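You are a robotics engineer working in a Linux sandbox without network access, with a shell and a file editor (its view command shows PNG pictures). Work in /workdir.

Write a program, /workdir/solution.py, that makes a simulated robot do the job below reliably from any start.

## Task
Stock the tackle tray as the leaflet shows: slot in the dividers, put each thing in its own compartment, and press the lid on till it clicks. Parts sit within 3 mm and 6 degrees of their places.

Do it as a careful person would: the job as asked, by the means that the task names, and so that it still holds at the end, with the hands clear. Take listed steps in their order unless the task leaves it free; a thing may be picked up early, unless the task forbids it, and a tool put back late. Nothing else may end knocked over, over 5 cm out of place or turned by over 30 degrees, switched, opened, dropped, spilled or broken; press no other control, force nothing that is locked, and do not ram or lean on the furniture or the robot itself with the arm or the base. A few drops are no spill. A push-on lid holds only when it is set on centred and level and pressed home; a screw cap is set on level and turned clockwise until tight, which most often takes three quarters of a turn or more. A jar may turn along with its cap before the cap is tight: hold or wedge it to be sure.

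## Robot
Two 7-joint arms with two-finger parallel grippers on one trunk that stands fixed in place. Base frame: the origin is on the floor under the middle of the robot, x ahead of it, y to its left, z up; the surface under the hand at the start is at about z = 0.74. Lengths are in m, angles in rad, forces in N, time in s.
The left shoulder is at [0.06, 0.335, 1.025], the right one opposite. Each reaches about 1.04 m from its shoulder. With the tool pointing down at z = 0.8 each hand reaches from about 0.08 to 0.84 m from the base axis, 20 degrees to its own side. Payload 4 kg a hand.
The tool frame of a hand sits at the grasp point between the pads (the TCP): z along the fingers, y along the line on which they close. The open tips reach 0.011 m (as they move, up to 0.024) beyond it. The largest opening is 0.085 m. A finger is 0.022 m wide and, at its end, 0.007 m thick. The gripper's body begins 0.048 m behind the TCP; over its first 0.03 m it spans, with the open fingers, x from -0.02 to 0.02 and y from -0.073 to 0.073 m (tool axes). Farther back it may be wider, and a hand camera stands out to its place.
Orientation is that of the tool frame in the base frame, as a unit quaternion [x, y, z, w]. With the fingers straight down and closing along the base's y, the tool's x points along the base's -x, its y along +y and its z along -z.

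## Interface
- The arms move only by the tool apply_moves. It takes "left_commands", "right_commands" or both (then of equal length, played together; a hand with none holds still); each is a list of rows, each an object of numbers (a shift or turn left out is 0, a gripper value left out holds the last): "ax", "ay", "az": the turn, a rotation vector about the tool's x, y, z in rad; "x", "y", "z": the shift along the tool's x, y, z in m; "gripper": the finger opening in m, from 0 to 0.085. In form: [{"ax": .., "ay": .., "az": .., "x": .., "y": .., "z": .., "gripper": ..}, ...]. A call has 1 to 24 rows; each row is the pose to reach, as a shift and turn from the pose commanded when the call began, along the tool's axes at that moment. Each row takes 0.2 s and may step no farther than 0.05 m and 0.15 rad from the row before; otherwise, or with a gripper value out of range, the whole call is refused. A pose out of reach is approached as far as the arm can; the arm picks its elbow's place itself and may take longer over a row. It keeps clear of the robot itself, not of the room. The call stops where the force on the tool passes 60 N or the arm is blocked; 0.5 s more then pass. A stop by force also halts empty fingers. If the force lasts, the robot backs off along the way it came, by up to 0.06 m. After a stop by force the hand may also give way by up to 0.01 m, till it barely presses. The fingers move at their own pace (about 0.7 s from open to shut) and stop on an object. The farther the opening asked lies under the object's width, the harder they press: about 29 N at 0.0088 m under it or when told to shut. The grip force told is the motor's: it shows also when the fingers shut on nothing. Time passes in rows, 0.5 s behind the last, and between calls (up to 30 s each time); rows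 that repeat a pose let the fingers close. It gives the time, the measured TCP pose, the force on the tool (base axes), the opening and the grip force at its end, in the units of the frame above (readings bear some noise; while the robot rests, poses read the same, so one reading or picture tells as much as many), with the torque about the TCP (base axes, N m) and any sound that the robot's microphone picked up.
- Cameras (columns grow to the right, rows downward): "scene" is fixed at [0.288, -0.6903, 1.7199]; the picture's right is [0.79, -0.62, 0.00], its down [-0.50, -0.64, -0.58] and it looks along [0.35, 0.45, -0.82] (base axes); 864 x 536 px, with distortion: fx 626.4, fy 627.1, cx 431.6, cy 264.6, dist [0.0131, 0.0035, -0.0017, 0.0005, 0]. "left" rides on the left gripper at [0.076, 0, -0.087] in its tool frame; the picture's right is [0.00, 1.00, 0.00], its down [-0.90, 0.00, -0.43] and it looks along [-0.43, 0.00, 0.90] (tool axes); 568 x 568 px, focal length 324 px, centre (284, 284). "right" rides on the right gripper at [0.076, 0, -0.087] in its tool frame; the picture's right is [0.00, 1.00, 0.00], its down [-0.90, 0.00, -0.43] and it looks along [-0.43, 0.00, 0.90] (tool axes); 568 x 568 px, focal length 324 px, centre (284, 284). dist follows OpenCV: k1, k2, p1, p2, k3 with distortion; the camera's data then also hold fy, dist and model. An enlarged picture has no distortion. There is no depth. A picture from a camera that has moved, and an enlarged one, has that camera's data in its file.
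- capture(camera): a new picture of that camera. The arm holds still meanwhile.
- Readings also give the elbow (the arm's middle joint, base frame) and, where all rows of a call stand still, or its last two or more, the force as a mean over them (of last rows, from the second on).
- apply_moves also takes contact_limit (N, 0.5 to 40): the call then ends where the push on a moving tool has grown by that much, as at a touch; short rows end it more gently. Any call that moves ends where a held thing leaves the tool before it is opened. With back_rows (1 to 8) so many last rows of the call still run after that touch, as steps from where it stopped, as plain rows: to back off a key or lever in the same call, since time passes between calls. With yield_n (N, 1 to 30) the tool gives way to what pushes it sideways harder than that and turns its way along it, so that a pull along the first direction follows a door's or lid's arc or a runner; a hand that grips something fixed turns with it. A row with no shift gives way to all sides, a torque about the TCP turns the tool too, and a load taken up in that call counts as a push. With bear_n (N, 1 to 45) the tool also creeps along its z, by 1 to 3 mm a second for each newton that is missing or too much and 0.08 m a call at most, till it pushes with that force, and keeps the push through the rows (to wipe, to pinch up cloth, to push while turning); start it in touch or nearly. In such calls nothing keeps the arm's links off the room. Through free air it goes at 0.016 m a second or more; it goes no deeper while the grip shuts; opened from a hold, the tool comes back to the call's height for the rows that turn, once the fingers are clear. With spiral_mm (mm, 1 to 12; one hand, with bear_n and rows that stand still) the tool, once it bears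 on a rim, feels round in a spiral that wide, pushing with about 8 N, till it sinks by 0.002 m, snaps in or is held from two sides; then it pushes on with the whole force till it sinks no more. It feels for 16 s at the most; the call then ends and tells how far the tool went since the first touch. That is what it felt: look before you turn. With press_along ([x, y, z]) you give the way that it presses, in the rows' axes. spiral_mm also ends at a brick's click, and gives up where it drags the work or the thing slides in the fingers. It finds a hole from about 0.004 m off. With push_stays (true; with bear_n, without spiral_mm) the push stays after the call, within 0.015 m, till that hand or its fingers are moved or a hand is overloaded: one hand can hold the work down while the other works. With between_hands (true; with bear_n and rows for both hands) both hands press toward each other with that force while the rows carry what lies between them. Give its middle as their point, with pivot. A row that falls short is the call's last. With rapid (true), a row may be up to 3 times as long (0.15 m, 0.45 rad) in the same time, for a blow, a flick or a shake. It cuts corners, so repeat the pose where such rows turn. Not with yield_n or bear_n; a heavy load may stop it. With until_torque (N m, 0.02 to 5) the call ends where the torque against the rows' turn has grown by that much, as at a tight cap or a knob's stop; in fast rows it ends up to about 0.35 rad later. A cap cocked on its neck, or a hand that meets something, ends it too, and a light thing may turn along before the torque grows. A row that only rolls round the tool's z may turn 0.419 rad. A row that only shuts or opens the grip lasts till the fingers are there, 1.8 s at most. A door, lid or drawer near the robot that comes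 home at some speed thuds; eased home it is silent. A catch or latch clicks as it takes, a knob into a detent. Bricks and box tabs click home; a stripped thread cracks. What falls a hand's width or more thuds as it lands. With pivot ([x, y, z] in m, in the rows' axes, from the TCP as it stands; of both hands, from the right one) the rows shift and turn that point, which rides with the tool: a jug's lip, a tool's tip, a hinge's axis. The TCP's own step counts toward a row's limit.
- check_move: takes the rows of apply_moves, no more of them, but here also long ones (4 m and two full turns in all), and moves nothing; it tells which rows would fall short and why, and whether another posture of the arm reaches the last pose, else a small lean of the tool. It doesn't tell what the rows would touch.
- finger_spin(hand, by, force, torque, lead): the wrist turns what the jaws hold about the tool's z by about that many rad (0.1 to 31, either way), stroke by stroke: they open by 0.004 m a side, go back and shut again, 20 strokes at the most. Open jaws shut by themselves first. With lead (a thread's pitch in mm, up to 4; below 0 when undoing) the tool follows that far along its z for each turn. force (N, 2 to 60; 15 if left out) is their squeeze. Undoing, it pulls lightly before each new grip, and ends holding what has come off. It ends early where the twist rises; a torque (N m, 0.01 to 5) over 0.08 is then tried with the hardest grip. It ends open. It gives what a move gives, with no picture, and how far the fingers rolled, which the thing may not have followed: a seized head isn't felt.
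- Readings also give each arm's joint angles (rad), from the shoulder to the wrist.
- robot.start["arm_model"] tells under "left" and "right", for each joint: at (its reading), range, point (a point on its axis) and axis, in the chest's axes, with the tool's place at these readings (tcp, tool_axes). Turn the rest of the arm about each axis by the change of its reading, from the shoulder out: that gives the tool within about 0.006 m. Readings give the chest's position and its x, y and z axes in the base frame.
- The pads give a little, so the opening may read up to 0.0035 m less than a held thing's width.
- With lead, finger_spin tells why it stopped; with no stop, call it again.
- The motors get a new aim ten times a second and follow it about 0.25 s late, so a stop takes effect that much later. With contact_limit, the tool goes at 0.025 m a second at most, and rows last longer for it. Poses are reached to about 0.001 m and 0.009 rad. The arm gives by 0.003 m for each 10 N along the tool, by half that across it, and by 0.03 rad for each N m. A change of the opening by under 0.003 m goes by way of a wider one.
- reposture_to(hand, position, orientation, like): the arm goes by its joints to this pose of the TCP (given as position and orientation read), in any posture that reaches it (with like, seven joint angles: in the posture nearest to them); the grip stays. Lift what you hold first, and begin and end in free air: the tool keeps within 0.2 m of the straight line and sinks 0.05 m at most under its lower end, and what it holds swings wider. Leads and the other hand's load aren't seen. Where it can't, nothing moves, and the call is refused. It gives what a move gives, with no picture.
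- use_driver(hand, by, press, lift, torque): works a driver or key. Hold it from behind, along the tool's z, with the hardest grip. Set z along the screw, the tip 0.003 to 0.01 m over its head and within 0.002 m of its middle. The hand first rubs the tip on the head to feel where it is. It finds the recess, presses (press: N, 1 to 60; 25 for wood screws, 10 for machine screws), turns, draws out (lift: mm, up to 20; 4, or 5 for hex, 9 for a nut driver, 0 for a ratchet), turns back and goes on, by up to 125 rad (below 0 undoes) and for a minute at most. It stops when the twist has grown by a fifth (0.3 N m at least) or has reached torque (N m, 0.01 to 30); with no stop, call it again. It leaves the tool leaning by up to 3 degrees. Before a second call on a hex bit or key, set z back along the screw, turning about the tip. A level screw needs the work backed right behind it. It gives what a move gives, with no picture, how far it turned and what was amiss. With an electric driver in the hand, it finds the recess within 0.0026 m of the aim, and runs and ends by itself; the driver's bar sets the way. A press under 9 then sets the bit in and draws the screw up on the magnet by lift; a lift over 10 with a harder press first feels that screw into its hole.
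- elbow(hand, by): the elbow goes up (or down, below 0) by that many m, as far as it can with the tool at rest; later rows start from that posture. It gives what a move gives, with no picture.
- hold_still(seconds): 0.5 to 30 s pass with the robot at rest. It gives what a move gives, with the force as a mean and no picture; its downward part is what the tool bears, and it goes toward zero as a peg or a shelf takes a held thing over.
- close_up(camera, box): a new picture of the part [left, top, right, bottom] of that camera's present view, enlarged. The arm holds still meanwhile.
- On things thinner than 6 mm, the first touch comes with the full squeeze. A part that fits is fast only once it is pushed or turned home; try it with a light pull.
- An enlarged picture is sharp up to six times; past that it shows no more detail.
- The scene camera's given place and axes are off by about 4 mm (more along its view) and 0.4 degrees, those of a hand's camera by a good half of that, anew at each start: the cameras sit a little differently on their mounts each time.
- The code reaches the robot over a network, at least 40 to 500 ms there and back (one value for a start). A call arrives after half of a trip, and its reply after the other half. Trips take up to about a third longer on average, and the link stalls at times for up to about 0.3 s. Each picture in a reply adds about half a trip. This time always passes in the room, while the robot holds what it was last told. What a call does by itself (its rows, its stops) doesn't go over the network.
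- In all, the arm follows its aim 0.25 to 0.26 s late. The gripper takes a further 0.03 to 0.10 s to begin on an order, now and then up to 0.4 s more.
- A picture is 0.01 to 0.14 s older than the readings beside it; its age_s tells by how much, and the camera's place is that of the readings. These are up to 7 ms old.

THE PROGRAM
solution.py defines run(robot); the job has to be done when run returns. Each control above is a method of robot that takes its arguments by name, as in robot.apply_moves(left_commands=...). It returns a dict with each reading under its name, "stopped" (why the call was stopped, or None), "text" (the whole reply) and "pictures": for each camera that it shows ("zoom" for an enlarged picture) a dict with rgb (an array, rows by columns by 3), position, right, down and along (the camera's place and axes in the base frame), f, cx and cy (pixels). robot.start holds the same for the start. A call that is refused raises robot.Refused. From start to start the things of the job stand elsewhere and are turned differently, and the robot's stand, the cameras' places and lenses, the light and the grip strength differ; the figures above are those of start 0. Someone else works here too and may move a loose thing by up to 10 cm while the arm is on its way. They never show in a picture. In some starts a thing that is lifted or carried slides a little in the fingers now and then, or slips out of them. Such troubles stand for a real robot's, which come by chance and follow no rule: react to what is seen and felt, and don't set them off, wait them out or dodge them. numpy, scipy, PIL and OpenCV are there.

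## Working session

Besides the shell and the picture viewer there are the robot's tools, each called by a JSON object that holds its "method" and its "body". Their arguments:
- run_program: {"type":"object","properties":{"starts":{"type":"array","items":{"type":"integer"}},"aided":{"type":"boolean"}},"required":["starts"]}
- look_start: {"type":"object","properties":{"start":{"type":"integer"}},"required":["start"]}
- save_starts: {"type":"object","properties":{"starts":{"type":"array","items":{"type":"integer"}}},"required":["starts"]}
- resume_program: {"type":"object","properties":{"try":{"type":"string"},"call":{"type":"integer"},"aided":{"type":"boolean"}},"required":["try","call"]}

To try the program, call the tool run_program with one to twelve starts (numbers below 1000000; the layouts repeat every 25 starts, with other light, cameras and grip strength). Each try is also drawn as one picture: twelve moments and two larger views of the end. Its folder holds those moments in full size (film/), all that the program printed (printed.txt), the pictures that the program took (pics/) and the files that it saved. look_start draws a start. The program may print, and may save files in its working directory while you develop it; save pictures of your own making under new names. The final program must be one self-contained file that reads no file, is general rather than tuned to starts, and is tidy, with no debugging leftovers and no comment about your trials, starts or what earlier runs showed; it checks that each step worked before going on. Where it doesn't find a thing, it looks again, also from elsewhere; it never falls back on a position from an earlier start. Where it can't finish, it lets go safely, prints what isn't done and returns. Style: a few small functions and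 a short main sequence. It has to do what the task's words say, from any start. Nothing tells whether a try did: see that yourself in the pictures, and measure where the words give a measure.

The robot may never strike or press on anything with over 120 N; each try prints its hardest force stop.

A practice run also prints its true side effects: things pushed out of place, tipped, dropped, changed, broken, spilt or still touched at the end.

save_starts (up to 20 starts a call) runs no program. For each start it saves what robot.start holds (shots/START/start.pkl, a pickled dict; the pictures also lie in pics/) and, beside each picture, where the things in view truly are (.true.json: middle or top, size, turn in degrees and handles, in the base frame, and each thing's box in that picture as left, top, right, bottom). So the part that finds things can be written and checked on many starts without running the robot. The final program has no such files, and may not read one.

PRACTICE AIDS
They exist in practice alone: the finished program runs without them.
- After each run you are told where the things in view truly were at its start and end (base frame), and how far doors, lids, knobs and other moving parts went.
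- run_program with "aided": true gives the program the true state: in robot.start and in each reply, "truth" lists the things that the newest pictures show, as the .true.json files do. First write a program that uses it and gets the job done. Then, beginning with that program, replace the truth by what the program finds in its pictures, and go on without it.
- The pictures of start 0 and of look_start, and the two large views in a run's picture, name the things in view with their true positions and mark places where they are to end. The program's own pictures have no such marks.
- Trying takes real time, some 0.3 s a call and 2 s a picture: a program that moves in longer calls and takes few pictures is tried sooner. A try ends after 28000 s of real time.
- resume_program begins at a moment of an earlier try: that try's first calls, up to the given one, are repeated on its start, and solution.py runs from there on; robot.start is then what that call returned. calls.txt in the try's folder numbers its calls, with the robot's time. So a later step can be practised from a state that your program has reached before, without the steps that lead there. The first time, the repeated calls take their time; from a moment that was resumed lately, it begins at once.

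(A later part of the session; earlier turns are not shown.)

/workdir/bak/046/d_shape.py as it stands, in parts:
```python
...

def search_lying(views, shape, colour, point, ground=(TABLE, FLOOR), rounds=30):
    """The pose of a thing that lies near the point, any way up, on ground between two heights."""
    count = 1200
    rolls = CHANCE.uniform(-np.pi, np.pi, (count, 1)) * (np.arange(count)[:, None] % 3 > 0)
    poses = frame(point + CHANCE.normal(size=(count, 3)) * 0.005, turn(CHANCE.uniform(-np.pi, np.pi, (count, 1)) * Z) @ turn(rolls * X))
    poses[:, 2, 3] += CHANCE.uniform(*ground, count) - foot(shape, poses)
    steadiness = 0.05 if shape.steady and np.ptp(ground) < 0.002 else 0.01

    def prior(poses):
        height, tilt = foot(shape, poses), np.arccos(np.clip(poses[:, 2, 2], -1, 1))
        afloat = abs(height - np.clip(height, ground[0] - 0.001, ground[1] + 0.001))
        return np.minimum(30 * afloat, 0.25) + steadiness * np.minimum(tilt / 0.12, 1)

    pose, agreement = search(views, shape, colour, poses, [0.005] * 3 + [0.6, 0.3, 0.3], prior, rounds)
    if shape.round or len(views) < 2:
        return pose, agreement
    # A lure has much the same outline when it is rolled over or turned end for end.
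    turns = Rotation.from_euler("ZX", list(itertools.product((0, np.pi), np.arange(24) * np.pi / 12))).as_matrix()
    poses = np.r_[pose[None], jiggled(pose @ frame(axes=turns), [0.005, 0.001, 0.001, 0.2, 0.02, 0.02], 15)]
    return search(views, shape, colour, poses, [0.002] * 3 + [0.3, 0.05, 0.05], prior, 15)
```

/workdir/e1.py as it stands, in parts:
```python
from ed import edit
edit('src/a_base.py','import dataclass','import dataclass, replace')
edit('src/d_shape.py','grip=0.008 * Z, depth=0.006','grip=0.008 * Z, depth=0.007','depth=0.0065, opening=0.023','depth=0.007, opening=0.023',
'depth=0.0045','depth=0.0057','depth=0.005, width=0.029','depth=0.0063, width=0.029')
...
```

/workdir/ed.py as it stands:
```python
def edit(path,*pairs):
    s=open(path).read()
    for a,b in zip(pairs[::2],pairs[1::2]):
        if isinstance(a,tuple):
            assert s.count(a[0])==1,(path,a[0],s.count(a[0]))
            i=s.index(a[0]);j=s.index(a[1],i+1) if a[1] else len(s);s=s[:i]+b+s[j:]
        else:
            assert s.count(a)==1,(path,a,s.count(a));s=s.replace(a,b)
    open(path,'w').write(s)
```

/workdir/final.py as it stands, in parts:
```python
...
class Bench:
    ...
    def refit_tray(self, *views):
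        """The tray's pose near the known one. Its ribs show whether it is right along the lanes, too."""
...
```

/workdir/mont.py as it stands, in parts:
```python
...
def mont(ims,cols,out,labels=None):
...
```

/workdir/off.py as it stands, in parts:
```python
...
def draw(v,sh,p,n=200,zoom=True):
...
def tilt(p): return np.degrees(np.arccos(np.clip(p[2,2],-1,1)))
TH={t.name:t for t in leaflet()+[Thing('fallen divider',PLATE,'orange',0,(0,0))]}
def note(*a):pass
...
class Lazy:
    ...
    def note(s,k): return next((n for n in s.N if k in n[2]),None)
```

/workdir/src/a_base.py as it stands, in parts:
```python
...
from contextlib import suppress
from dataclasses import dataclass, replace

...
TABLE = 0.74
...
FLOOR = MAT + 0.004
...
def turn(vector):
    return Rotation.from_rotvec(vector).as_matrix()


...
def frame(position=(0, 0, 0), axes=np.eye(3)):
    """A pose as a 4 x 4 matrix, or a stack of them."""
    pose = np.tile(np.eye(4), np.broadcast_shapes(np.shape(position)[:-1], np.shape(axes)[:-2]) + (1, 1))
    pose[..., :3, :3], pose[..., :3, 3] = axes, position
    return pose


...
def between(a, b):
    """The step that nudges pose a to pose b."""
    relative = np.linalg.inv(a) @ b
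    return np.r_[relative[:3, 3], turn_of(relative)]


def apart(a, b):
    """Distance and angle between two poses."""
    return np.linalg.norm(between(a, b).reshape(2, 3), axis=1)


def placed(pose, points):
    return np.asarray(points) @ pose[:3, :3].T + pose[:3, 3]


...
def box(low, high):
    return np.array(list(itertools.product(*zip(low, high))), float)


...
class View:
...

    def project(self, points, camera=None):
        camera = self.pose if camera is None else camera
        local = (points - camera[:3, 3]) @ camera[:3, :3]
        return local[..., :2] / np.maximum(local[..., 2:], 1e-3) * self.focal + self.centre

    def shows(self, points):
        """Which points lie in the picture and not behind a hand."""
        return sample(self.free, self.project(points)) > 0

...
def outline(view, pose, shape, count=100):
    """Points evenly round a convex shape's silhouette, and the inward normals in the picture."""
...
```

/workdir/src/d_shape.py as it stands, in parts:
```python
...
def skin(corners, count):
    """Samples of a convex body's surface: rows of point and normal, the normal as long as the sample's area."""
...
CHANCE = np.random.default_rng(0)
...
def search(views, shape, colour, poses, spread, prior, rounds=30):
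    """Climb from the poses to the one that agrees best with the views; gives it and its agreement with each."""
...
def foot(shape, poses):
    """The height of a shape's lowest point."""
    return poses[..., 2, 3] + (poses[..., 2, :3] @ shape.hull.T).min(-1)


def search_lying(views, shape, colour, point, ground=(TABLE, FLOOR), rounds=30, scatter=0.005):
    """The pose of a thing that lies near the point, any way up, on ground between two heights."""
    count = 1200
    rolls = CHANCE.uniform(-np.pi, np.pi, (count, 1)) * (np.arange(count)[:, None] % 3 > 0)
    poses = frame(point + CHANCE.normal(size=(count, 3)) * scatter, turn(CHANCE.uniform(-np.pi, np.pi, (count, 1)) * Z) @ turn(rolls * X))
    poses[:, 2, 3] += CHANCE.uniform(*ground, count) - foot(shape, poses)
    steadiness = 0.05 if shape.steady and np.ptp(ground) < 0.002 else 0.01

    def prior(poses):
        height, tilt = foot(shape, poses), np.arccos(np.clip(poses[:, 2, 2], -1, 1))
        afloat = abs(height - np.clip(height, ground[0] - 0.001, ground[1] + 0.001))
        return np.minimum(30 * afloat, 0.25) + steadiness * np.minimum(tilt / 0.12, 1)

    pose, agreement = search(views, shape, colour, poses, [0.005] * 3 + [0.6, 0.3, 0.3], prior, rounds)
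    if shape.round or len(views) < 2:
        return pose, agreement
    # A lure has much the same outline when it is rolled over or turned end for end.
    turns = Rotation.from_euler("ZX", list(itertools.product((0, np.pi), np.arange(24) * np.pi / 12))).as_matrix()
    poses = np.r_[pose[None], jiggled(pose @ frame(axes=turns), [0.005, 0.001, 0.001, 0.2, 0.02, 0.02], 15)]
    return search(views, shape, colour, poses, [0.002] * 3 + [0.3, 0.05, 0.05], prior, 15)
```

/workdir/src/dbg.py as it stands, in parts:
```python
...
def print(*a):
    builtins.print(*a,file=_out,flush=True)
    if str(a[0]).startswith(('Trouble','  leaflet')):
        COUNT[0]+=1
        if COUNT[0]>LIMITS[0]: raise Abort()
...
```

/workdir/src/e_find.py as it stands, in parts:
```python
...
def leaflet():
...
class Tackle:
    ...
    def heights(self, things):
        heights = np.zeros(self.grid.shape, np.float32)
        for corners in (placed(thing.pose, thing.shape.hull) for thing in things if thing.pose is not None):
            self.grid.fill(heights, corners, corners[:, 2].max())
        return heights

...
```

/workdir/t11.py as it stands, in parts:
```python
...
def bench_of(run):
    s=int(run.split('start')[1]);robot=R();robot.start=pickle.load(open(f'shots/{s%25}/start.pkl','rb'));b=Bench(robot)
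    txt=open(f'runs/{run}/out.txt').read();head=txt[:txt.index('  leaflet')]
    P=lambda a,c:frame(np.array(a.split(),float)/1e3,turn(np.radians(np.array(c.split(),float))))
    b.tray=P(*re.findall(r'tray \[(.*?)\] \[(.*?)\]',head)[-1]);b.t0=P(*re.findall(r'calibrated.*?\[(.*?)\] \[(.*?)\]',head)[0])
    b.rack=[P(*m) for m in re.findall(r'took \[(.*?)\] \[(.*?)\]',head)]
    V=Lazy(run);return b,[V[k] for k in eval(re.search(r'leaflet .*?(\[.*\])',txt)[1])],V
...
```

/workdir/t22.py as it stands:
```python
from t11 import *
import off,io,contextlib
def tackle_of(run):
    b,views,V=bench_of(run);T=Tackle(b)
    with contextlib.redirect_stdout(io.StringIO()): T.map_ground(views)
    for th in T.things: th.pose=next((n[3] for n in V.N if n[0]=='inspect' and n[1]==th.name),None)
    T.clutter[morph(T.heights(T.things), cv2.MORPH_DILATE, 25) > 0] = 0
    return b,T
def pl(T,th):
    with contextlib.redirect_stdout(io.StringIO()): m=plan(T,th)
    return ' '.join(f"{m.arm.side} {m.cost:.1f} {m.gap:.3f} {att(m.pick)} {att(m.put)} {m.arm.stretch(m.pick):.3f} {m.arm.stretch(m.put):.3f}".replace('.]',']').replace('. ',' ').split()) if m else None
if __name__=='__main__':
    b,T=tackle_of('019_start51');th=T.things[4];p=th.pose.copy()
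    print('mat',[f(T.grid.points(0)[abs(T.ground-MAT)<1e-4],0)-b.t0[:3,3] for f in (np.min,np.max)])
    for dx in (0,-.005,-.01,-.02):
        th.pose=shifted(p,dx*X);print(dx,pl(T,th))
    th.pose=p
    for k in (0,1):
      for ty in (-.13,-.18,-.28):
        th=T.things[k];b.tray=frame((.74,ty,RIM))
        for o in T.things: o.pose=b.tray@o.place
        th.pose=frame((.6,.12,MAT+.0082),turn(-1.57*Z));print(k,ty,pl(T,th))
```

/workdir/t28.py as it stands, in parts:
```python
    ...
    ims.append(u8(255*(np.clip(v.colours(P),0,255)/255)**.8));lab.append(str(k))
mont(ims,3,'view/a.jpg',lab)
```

```bash
cd /workdir && python - <<'E'
from ed import edit
edit('src/d_shape.py',
'def search_lying(views, shape, colour, point, ground=(TABLE, FLOOR), rounds=30, scatter=0.005):','def search_lying(views, shape, colour, point, ground=(TABLE, FLOOR), rounds=30):',
('def search_lying','    steadiness ='),
'''def strewn(shape, points, ground):
    """Poses of a shape that lies at each of the points, any way up, on ground between two heights."""
    yaws, rolls = CHANCE.uniform(-np.pi, np.pi, (2, len(points), 1))
    rolls[::3] = 0
    poses = frame(points, turn(yaws * Z) @ turn(rolls * X))
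    poses[:, 2, 3] += CHANCE.uniform(*ground, len(points)) - foot(shape, poses)
    return poses


def search_lying(views, shape, colour, point, ground=(TABLE, FLOOR), rounds=30):
    """The pose of a thing that lies near the point, and its agreement with the views."""
    poses = strewn(shape, CHANCE.normal(point, 0.005, (1200, 3)), ground)
''')
open('src/d_shape.py','a').write('''def search_compartment(views, shape, colour, middle, half):
    """The same for a thing that lies anywhere in a compartment, partly hidden by its walls."""
    def prior(poses):
        local = np.linalg.inv(middle) @ poses
        beyond = abs(local[:, :2, :3] @ shape.hull.T + local[:, :2, 3:]).max(2) - half[:2]
        return 50 * np.maximum(np.c_[beyond, abs(foot(shape, poses) - FLOOR)] - 0.001, 0).sum(1)

    views = [view.through(placed(middle, box(-half, half))) for view in views]
    poses = strewn(shape, placed(middle, CHANCE.uniform(-1, 1, (20000, 3)) * (half - 0.009)), (FLOOR, FLOOR))
    pose, agreement = search(views, shape, colour, poses[np.argsort(prior(poses))[:10000]], [0.004] * 3 + [0.3] * 3, prior)
    shown = np.mean([view.shows(placed(pose, outline(view, pose, shape.hull)[0])) for view in views])
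    return pose, agreement / max(shown, 0.7)


''')
edit('src/a_base.py','''    def project(self, points, camera=None):''','''    def through(self, opening):
        """Only that part of the view which looks through an opening with these corners."""
        view = copy(self)
        view.free = self.free & cv2.fillConvexPoly(0 * self.free, cv2.convexHull(self.project(opening).astype(np.int32)), 1)
        return view

    def project(self, points, camera=None):''','from dataclasses','from copy import copy\nfrom dataclasses')
E
tail -32 src/d_shape.py | head -22
cat > t31.py <<'E'
from t22 import *
import off
from multiprocessing import Pool
def job(a):
    run,k=a;run='046_start%d'%run
    b,_,V=bench_of(run);N=V.note(k);th=TH[N[1]];views=[V[i] for i in N[2]];out=[];ims=[]
    with contextlib.redirect_stdout(io.StringIO()): b.tray=b.refit_tray(*views)
    for host in sorted(leaflet(),key=lambda h:apart(b.tray@h.place,N[3])[0])[:3]:
        c=host.compartment
        p,a=search_compartment(views,th.shape,th.colour.replace('lead',sys.argv[1]),b.tray@frame(c.mean(0)*[1,1,0]),np.ptp(c,axis=0)/2-[.001,.001,0])
        out.append(f"{between(b.tray@host.place,p)[:3].round(3)*1e3} t{tilt(p):.0f} {a.mean(0)}")
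        if not ims: ims=[draw(v,th.shape,p,200,False) for v in views]
    return f'{run[-3:]} {k} {th.name} '+' | '.join(out),ims
R_=Pool(2).map(job,[(228,113),(231,100),(242,68),(248,72),(230,147),(240,68),(226,189),(235,74),(236,79),(242,194),(233,113),(233,144)])
for o,_ in R_: print(o)
mont(sum([i for _,i in R_],[]),8,'view/a.jpg')
E
time python t31.py lead; python t31.py grey
```

```text
    """The pose of a thing that lies near the point, and its agreement with the views."""
    poses = strewn(shape, CHANCE.normal(point, 0.005, (1200, 3)), ground)
    steadiness = 0.05 if shape.steady and np.ptp(ground) < 0.002 else 0.01

    def prior(poses):
        height, tilt = foot(shape, poses), np.arccos(np.clip(poses[:, 2, 2], -1, 1))
        afloat = abs(height - np.clip(height, ground[0] - 0.001, ground[1] + 0.001))
        return np.minimum(30 * afloat, 0.25) + steadiness * np.minimum(tilt / 0.12, 1)

    pose, agreement = search(views, shape, colour, poses, [0.005] * 3 + [0.6, 0.3, 0.3], prior, rounds)
    if shape.round or len(views) < 2:
        return pose, agreement
    # A lure has much the same outline when it is rolled over or turned end for end.
    turns = Rotation.from_euler("ZX", list(itertools.product((0, np.pi), np.arange(24) * np.pi / 12))).as_matrix()
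    poses = np.r_[pose[None], jiggled(pose @ frame(axes=turns), [0.005, 0.001, 0.001, 0.2, 0.02, 0.02], 15)]
    return search(views, shape, colour, poses, [0.002] * 3 + [0.3, 0.05, 0.05], prior, 15)


def search_compartment(views, shape, colour, middle, half):
    """The same for a thing that lies anywhere in a compartment, partly hidden by its walls."""
    def prior(poses):
        local = np.linalg.inv(middle) @ poses
228 113 first sinker [  4. -17.   3.] t34 [0.82 0.51] | [ -1. -20.  -1.] t71 [0.46 0.55] | [31. 13.  4.] t64 [0.31 0.39]
231 100 first sinker [  4. -20.  -1.] t122 [0.64 0.52] | [  7. -18.   2.] t79 [0.56 0.61] | [ -7. -19.  -1.] t66 [0.54 0.6 ]
242 68 first sinker [-8. -1. -0.] t115 [0.55 0.7 ] | [  5. -18.  -1.] t56 [0.35 0.45] | [ 10. -18.  -0.] t91 [0.18 0.32]
248 72 second sinker [-1. 16.  1.] t2 [0.65 0.83] | [-31.   7.   2.] t74 [0.26 0.35] | [ -6. -20.   4.] t64 [0.52 0.51]
230 147 second sinker [ 1. 17.  2.] t25 [0.65 0.56] | [  4. -19.   3.] t69 [0.43 0.56] | [-6.  1.  2.] t68 [0.13 0.32]
240 68 split shot pot [0. 0. 9.] t56 [0.4  0.62] | [  4. -12.   7.] t61 [0.3  0.35] | [ -3. -13.   7.] t68 [0.51 0.51]
226 189 second bobber [-5. 13. -1.] t70 [0.86 1.03] | [4. 1. 5.] t170 [0.35 0.35] | [-6.  1. -1.] t168 [0.28 0.3 ]
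235 74 second bobber [-7. -8. -1.] t111 [0.58 1.04] | [3. 3. 5.] t169 [0.43 0.47] | [-2.  3.  1.] t170 [0.33 0.42]
236 79 swivel pot [  0. -11.   6.] t86 [0.39 1.08] | [-3.  9.  5.] t152 [0.36 0.51] | [-27.  11.   4.] t174 [-0.    0.02]
242 194 swivel pot [ 5. 13.  6.] t96 [0.39 1.03] | [-3.  5.  2.] t168 [0.32 0.45] | [15.  8.  9.] t152 [0.19 0.32]
233 113 yellow crankbait [16. -1.  8.] t66 [0.43 0.86] | [3. 2. 2.] t50 [-0.03  0.3 ] | [-31.   3.   4.] t70 [0.11 0.08]
233 144 split shot pot [ 5. -4.  5.] t86 [0.38 1.07] | [-2.  4.  8.] t120 [0.3  0.62] | [  3. -11.   8.] t57 [0.43 0.43]
228 113 first sinker [ 11. -12.   1.] t3 [0.46 0.86] | [ -1. -20.  -3.] t89 [0.13 0.55] | [31. 13.  5.] t63 [0.32 0.39]
231 100 first sinker [-8. -5. -1.] t90 [0.32 0.64] | [  7. -19.  -0.] t91 [0.2 0.6] | [-6. 20. -1.] t61 [0.31 0.66]
242 68 first sinker [-7. -1. -1.] t116 [0.5 0.7] | [ 2. 19. -3.] t89 [0.24 0.4 ] | [ 10. -18.  -0.] t91 [0.07 0.32]
248 72 second sinker [-1. 16.  1.] t2 [0.41 0.83] | [-31.   8.   4.] t66 [0.33 0.33] | [ -7. -20.   4.] t60 [0.17 0.51]
230 147 second sinker [ 0. 17.  2.] t29 [0.5  0.55] | [-1. 20. -0.] t115 [0.22 0.45] | [-5. -5.  3.] t152 [0.02 0.34]
240 68 split shot pot [0. 0. 9.] t56 [0.27 0.62] | [5. 7. 7.] t140 [0.28 0.37] | [-1.  4.  8.] t116 [0.32 0.57]
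226 189 second bobber [-5. 13. -1.] t70 [0.86 1.03] | [4. 1. 5.] t170 [0.35 0.35] | [-6.  1. -1.] t168 [0.28 0.3 ]
235 74 second bobber [-7. -8. -1.] t111 [0.58 1.04] | [3. 3. 5.] t169 [0.43 0.47] | [-2.  3.  1.] t170 [0.33 0.42]
236 79 swivel pot [  0. -11.   6.] t86 [0.39 1.08] | [-3.  9.  5.] t152 [0.36 0.51] | [-27.  11.   4.] t174 [-0.    0.02]
242 194 swivel pot [ 5. 13.  6.] t96 [0.39 1.03] | [-3.  5.  2.] t168 [0.32 0.45] | [15.  8.  9.] t152 [0.19 0.32]
233 113 yellow crankbait [16. -1.  8.] t66 [0.43 0.86] | [3. 2. 2.] t50 [-0.03  0.3 ] | [-31.   3.   4.] t70 [0.11 0.08]
233 144 split shot pot [ 5. -4.  5.] t86 [0.24 1.08] | [-3.  5. 10.] t121 [0.35 0.6 ] | [3. 7. 8.] t139 [0.39 0.46]
real	0m25.809s
user	0m46.760s
sys	0m3.451s
```

View /workdir/view/a.jpg

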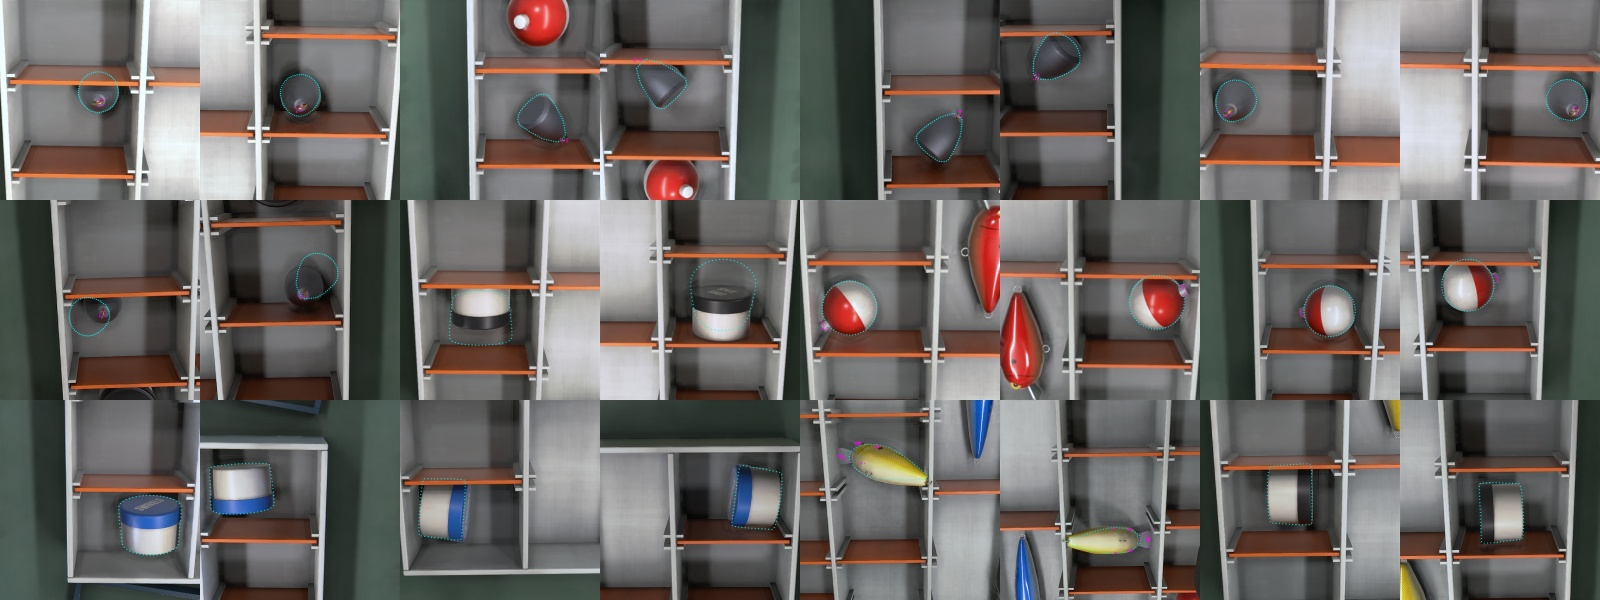

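```bash
cd /workdir && python - <<'E'
from ed import edit
edit('src/d_shape.py',
('def search_compartment',None),'''def search_compartment(views, shape, colour, middle, half):
    """The same for a thing that lies anywhere in a compartment, partly hidden by its walls."""
    def shown(poses):
        points = skin(shape.hull, 40)[:, :3] @ poses[:, :3, :3].transpose(0, 2, 1) + poses[:, None, :3, 3]
        return np.mean([view.shows(points) for view in views], axis=(0, 2))

    def prior(poses):
        local = np.linalg.inv(middle) @ poses
        beyond = abs(local[:, :2, :3] @ shape.hull.T + local[:, :2, 3:]).max(2) - half[:2]
        beyond = np.maximum(np.c_[beyond, abs(foot(shape, poses) - FLOOR)] - 0.001, 0).sum(1)
        return 50 * beyond + 20 * poses[:, 2, 3] + 0.3 * shown(poses)

    views = [view.through(placed(middle, box(-half, half) * (0.83, 0.96, 1))) for view in views]
    poses = strewn(shape, placed(middle, CHANCE.uniform(-1, 1, (15000, 3)) * (half - 0.01)), (FLOOR, FLOOR))
    pose, agreement = search(views, shape, colour.replace("lead", "grey"), poses, [0.004] * 3 + [0.3] * 3, prior)
    return pose, agreement / max(shown(pose[None])[0], 0.7)


''')
E
time python t31.py grey
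```

```text
228 113 first sinker [ 11. -12.  -0.] t3 [0.48 0.76] | [-10. -14.  -6.] t105 [0.26 0.31] | [ -4. -16.  -1.] t106 [0.   0.03]
231 100 first sinker [ -5. -18.  -2.] t105 [0.43 0.49] | [ -8. -20.  -2.] t110 [0.14 0.32] | [11. 16. -6.] t105 [0.08 0.19]
242 68 first sinker [-8.  1. -2.] t102 [0.48 0.69] | [-11.  16.  -6.] t107 [0.28 0.25] | [  7. -19.  -2.] t106 [0.07 0.2 ]
248 72 second sinker [-1. 16.  1.] t2 [0.41 0.82] | [-32.  -7.  -1.] t106 [0.22 0.19] | [ 6. -4. -2.] t106 [0.18 0.17]
230 147 second sinker [ 5. 11. -1.] t2 [0.27 0.67] | [-2. 19. -2.] t105 [0.31 0.25] | [-10.  -2.  -3.] t106 [0.05 0.28]
240 68 split shot pot [ 2. -0. -1.] t0 [0.3  0.52] | [ 5.  3. -1.] t180 [0.22 0.27] | [-4.  4. -0.] t180 [0.33 0.41]
226 189 second bobber [-5. 13. -1.] t69 [0.82 0.98] | [5. 1. 3.] t164 [0.35 0.34] | [-5.  1. -1.] t164 [0.27 0.28]
235 74 second bobber [-7. -8. -1.] t109 [0.56 0.99] | [2. 3. 3.] t163 [0.41 0.44] | [-1.  3. -1.] t179 [0.3  0.37]
236 79 swivel pot [  0. -11.   6.] t86 [0.39 1.02] | [-2.  5. -1.] t180 [0.4  0.46] | [ 10. -12.   1.] t180 [0. 0.]
242 194 swivel pot [ 4. 13.  5.] t95 [0.38 0.99] | [-3.  3. -1.] t180 [0.33 0.41] | [18. 12.  1.] t180 [0.23 0.22]
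233 113 yellow crankbait [10. -3. -2.] t10 [0.06 0.56] | [-2.  8. -1.] t35 [0.01 0.14] | [-10.   9.  -1.] t169 [0.09 0.  ]
233 144 split shot pot [ 5. -8. -1.] t0 [0.24 0.68] | [-4.  4. -0.] t180 [0.35 0.36] | [ 0.  4. -1.] t180 [0.3  0.31]
real	0m34.733s
user	1m1.528s
sys	0m6.005s
```

```bash
cd /workdir && sed -i 's/20 \* poses\[:, 2, 3\] + 0.3/8 * (poses[:, 2, 3] - foot(shape, poses)) + 0.3/' src/d_shape.py && python t31.py grey | cut -c1-150; echo; sed -i 's/poses = strewn(shape, placed(middle, CHANCE.uniform(-1, 1, (15000, 3)) \* (half - 0.01))/poses = strewn(shape, placed(middle, CHANCE.uniform(-1, 1, (30000, 3)) * (half - 0.01))/; s/(0.83, 0.96, 1)/(0.9, 0.96, 1)/' src/d_shape.py; python t31.py grey | cut -c1-150
```

```text
228 113 first sinker [ 11. -12.   1.] t3 [0.45 0.8 ] | [-10. -14.  -5.] t106 [0.27 0.32] | [31. -3.  1.] t107 [0.15 0.13]
231 100 first sinker [-9. -6. -2.] t99 [0.28 0.67] | [ -7. -18.  -1.] t98 [0.15 0.33] | [13. 16. -5.] t100 [0.07 0.21]
242 68 first sinker [-8.  1. -2.] t102 [0.48 0.67] | [ -7. -18.  -5.] t115 [0.14 0.55] | [  8. -19.   1.] t123 [0.07 0.25]
248 72 second sinker [-1. 16.  1.] t2 [0.4  0.83] | [-31. -10.   0.] t107 [0.17 0.13] | [ 8. -4.  0.] t116 [0.15 0.17]
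230 147 second sinker [ 5. 11.  1.] t0 [0.27 0.68] | [-4. 19.  1.] t86 [0.34 0.24] | [-9. -4. -3.] t106 [0.06 0.29]
240 68 split shot pot [ 2. -0. -0.] t1 [0.3  0.52] | [4. 4. 1.] t178 [0.22 0.27] | [-3.  3.  2.] t179 [0.33 0.41]
226 189 second bobber [-5. 13. -1.] t70 [0.82 0.97] | [5. 1. 5.] t165 [0.35 0.36] | [-5.  1.  0.] t171 [0.27 0.29]
235 74 second bobber [-7. -8. -1.] t111 [0.55 0.98] | [3. 3. 5.] t158 [0.41 0.45] | [-2.  3.  1.] t175 [0.31 0.39]
236 79 swivel pot [ -0. -11.   6.] t86 [0.4  1.02] | [-3.  5.  0.] t180 [0.4  0.47] | [-8. 11.  2.] t180 [0. 0.]
242 194 swivel pot [ 5. 13.  6.] t96 [0.37 0.97] | [-3.  3. -1.] t180 [0.33 0.42] | [18. 12.  1.] t178 [0.23 0.24]
233 113 yellow crankbait [15. -2.  9.] t64 [0.39 0.78] | [0. 2. 2.] t64 [0.16 0.14] | [-10.   9.  -1.] t169 [0.09 0.  ]
233 144 split shot pot [ 5. -8. -1.] t0 [0.23 0.67] | [-5.  4.  0.] t179 [0.35 0.37] | [3. 4. 1.] t180 [0.31 0.36]

228 113 first sinker [ 11. -12.   1.] t2 [0.44 0.79] | [-10. -15.  -5.] t105 [0.26 0.35] | [34. -8.  1.] t107 [0.07 0.07]
231 100 first sinker [ -6. -18.  -2.] t107 [0.43 0.5 ] | [ -8. -20.  -2.] t112 [0.14 0.32] | [12. 16. -5.] t99 [0.09 0.25]
242 68 first sinker [-8.  1. -2.] t101 [0.49 0.69] | [-10.  16.  -4.] t116 [0.32 0.3 ] | [  5. -18.  -0.] t117 [0.07 0.2 ]
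248 72 second sinker [-1. 16.  1.] t2 [0.4  0.83] | [-32. -12.   1.] t108 [0.13 0.1 ] | [ 12. -14.  -1.] t106 [0.06 0.16]
230 147 second sinker [ 5. 11.  1.] t0 [0.27 0.68] | [-3. -3. -0.] t100 [0.11 0.45] | [-10.  -2.  -2.] t106 [0.06 0.28]
240 68 split shot pot [9. 0. 6.] t83 [0.3  0.79] | [5. 4. 1.] t180 [0.22 0.28] | [-3.  4.  1.] t179 [0.33 0.43]
226 189 second bobber [-5. 13. -1.] t69 [0.82 0.98] | [5. 2. 5.] t165 [0.34 0.36] | [-5.  1.  1.] t176 [0.27 0.28]
235 74 second bobber [-7. -8. -0.] t111 [0.56 0.99] | [3. 3. 5.] t168 [0.41 0.45] | [-2.  3.  1.] t167 [0.3  0.39]
236 79 swivel pot [ -0. -11.   6.] t87 [0.4  1.02] | [-3.  5.  0.] t180 [0.4  0.47] | [-3. 11.  2.] t180 [0. 0.]
242 194 swivel pot [ 5. 13.  6.] t96 [0.37 1.  ] | [-4.  3. -1.] t180 [0.34 0.42] | [18. 13.  2.] t180 [0.25 0.23]
233 113 yellow crankbait [17.  2.  4.] t83 [0.19 0.66] | [-9.  2.  0.] t133 [-0.    0.17] | [-13.  11.  -1.] t169 [0.09 0.01]
233 144 split shot pot [ 5. -8. -1.] t1 [0.24 0.67] | [-3.  8.  7.] t150 [0.43 0.45] | [3. 4. 1.] t180 [0.31 0.36]
```

```bash
cd /workdir && python - <<'E'
from ed import edit
edit('src/d_shape.py',
('    views = [view.through',None),'''    surface, views = skin(shape.hull, 40)[:, :3], [view.through(placed(middle, box(-half, half) * (0.85, 0.96, 1))) for view in views]
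    poses = strewn(shape, placed(middle, CHANCE.uniform(-1, 1, (24000, 3)) * (half - 0.01)), (FLOOR, FLOOR))
    poses = poses[np.argsort(poses[:, 0, 2])]
    fits = [search(views, shape, colour.replace("lead", "grey"), alike, [0.004] * 3 + [0.3] * 3, prior, 15) for alike in np.split(poses, 8)]
    pose, agreement = max(fits, key=lambda fit: fit[1].mean() - prior(fit[0][None])[0])
    return pose, agreement / max(shown(pose[None])[0], 0.7)


''','points = skin(shape.hull, 40)[:, :3] @','points = surface @')
E
time python t31.py grey | cut -c1-150
```

```text
228 113 first sinker [ 11. -12.   1.] t2 [0.45 0.79] | [-10. -15.  -5.] t106 [0.26 0.31] | [31. -8.  1.] t116 [0.07 0.06]
231 100 first sinker [ -5. -18.  -2.] t105 [0.43 0.5 ] | [ -7. -18.   0.] t117 [0.14 0.34] | [ -7. -19.  -1.] t69 [0.25 0.53]
242 68 first sinker [-8.  1. -2.] t102 [0.49 0.67] | [ -7. -19.  -5.] t116 [0.14 0.56] | [  8. -18.   1.] t123 [0.07 0.24]
248 72 second sinker [-1. 16.  1.] t2 [0.4  0.83] | [-33. -14.  -1.] t106 [0.1 0.1] | [ 7. 18. -1.] t100 [0.15 0.18]
230 147 second sinker [0. 1. 2.] t43 [0.52 0.47] | [-3. 19. -1.] t93 [0.33 0.25] | [-9. -4. -2.] t100 [0.06 0.3 ]
240 68 split shot pot [10.  0.  6.] t89 [0.3  0.93] | [5. 5. 3.] t169 [0.24 0.31] | [-4.  3.  1.] t180 [0.33 0.42]
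226 189 second bobber [-5. 13. -1.] t70 [0.83 0.98] | [5. 2. 5.] t164 [0.34 0.36] | [-5.  1.  1.] t176 [0.27 0.28]
235 74 second bobber [-7. -8. -0.] t112 [0.55 0.99] | [3. 3. 5.] t163 [0.41 0.45] | [-2.  3.  1.] t168 [0.31 0.39]
236 79 swivel pot [ -0. -11.   6.] t87 [0.4  1.01] | [-2.  6. -0.] t179 [0.39 0.46] | [-26.  -8.   1.] t180 [0. 0.]
242 194 swivel pot [ 4. 13.  6.] t95 [0.38 0.97] | [-4.  3. -0.] t179 [0.34 0.42] | [ 18. -18.   8.] t90 [0.04 0.11]
233 113 yellow crankbait [15. -2. 10.] t68 [0.42 0.84] | [0. 3. 1.] t64 [0.17 0.13] | [-22.   2.   0.] t8 [0.09 0.02]
233 144 split shot pot [ 5. -4.  5.] t87 [0.23 1.03] | [-2.  7.  9.] t134 [0.42 0.46] | [3. 7. 8.] t137 [0.38 0.45]
real	1m53.664s
user	3m34.233s
sys	0m5.290s
```

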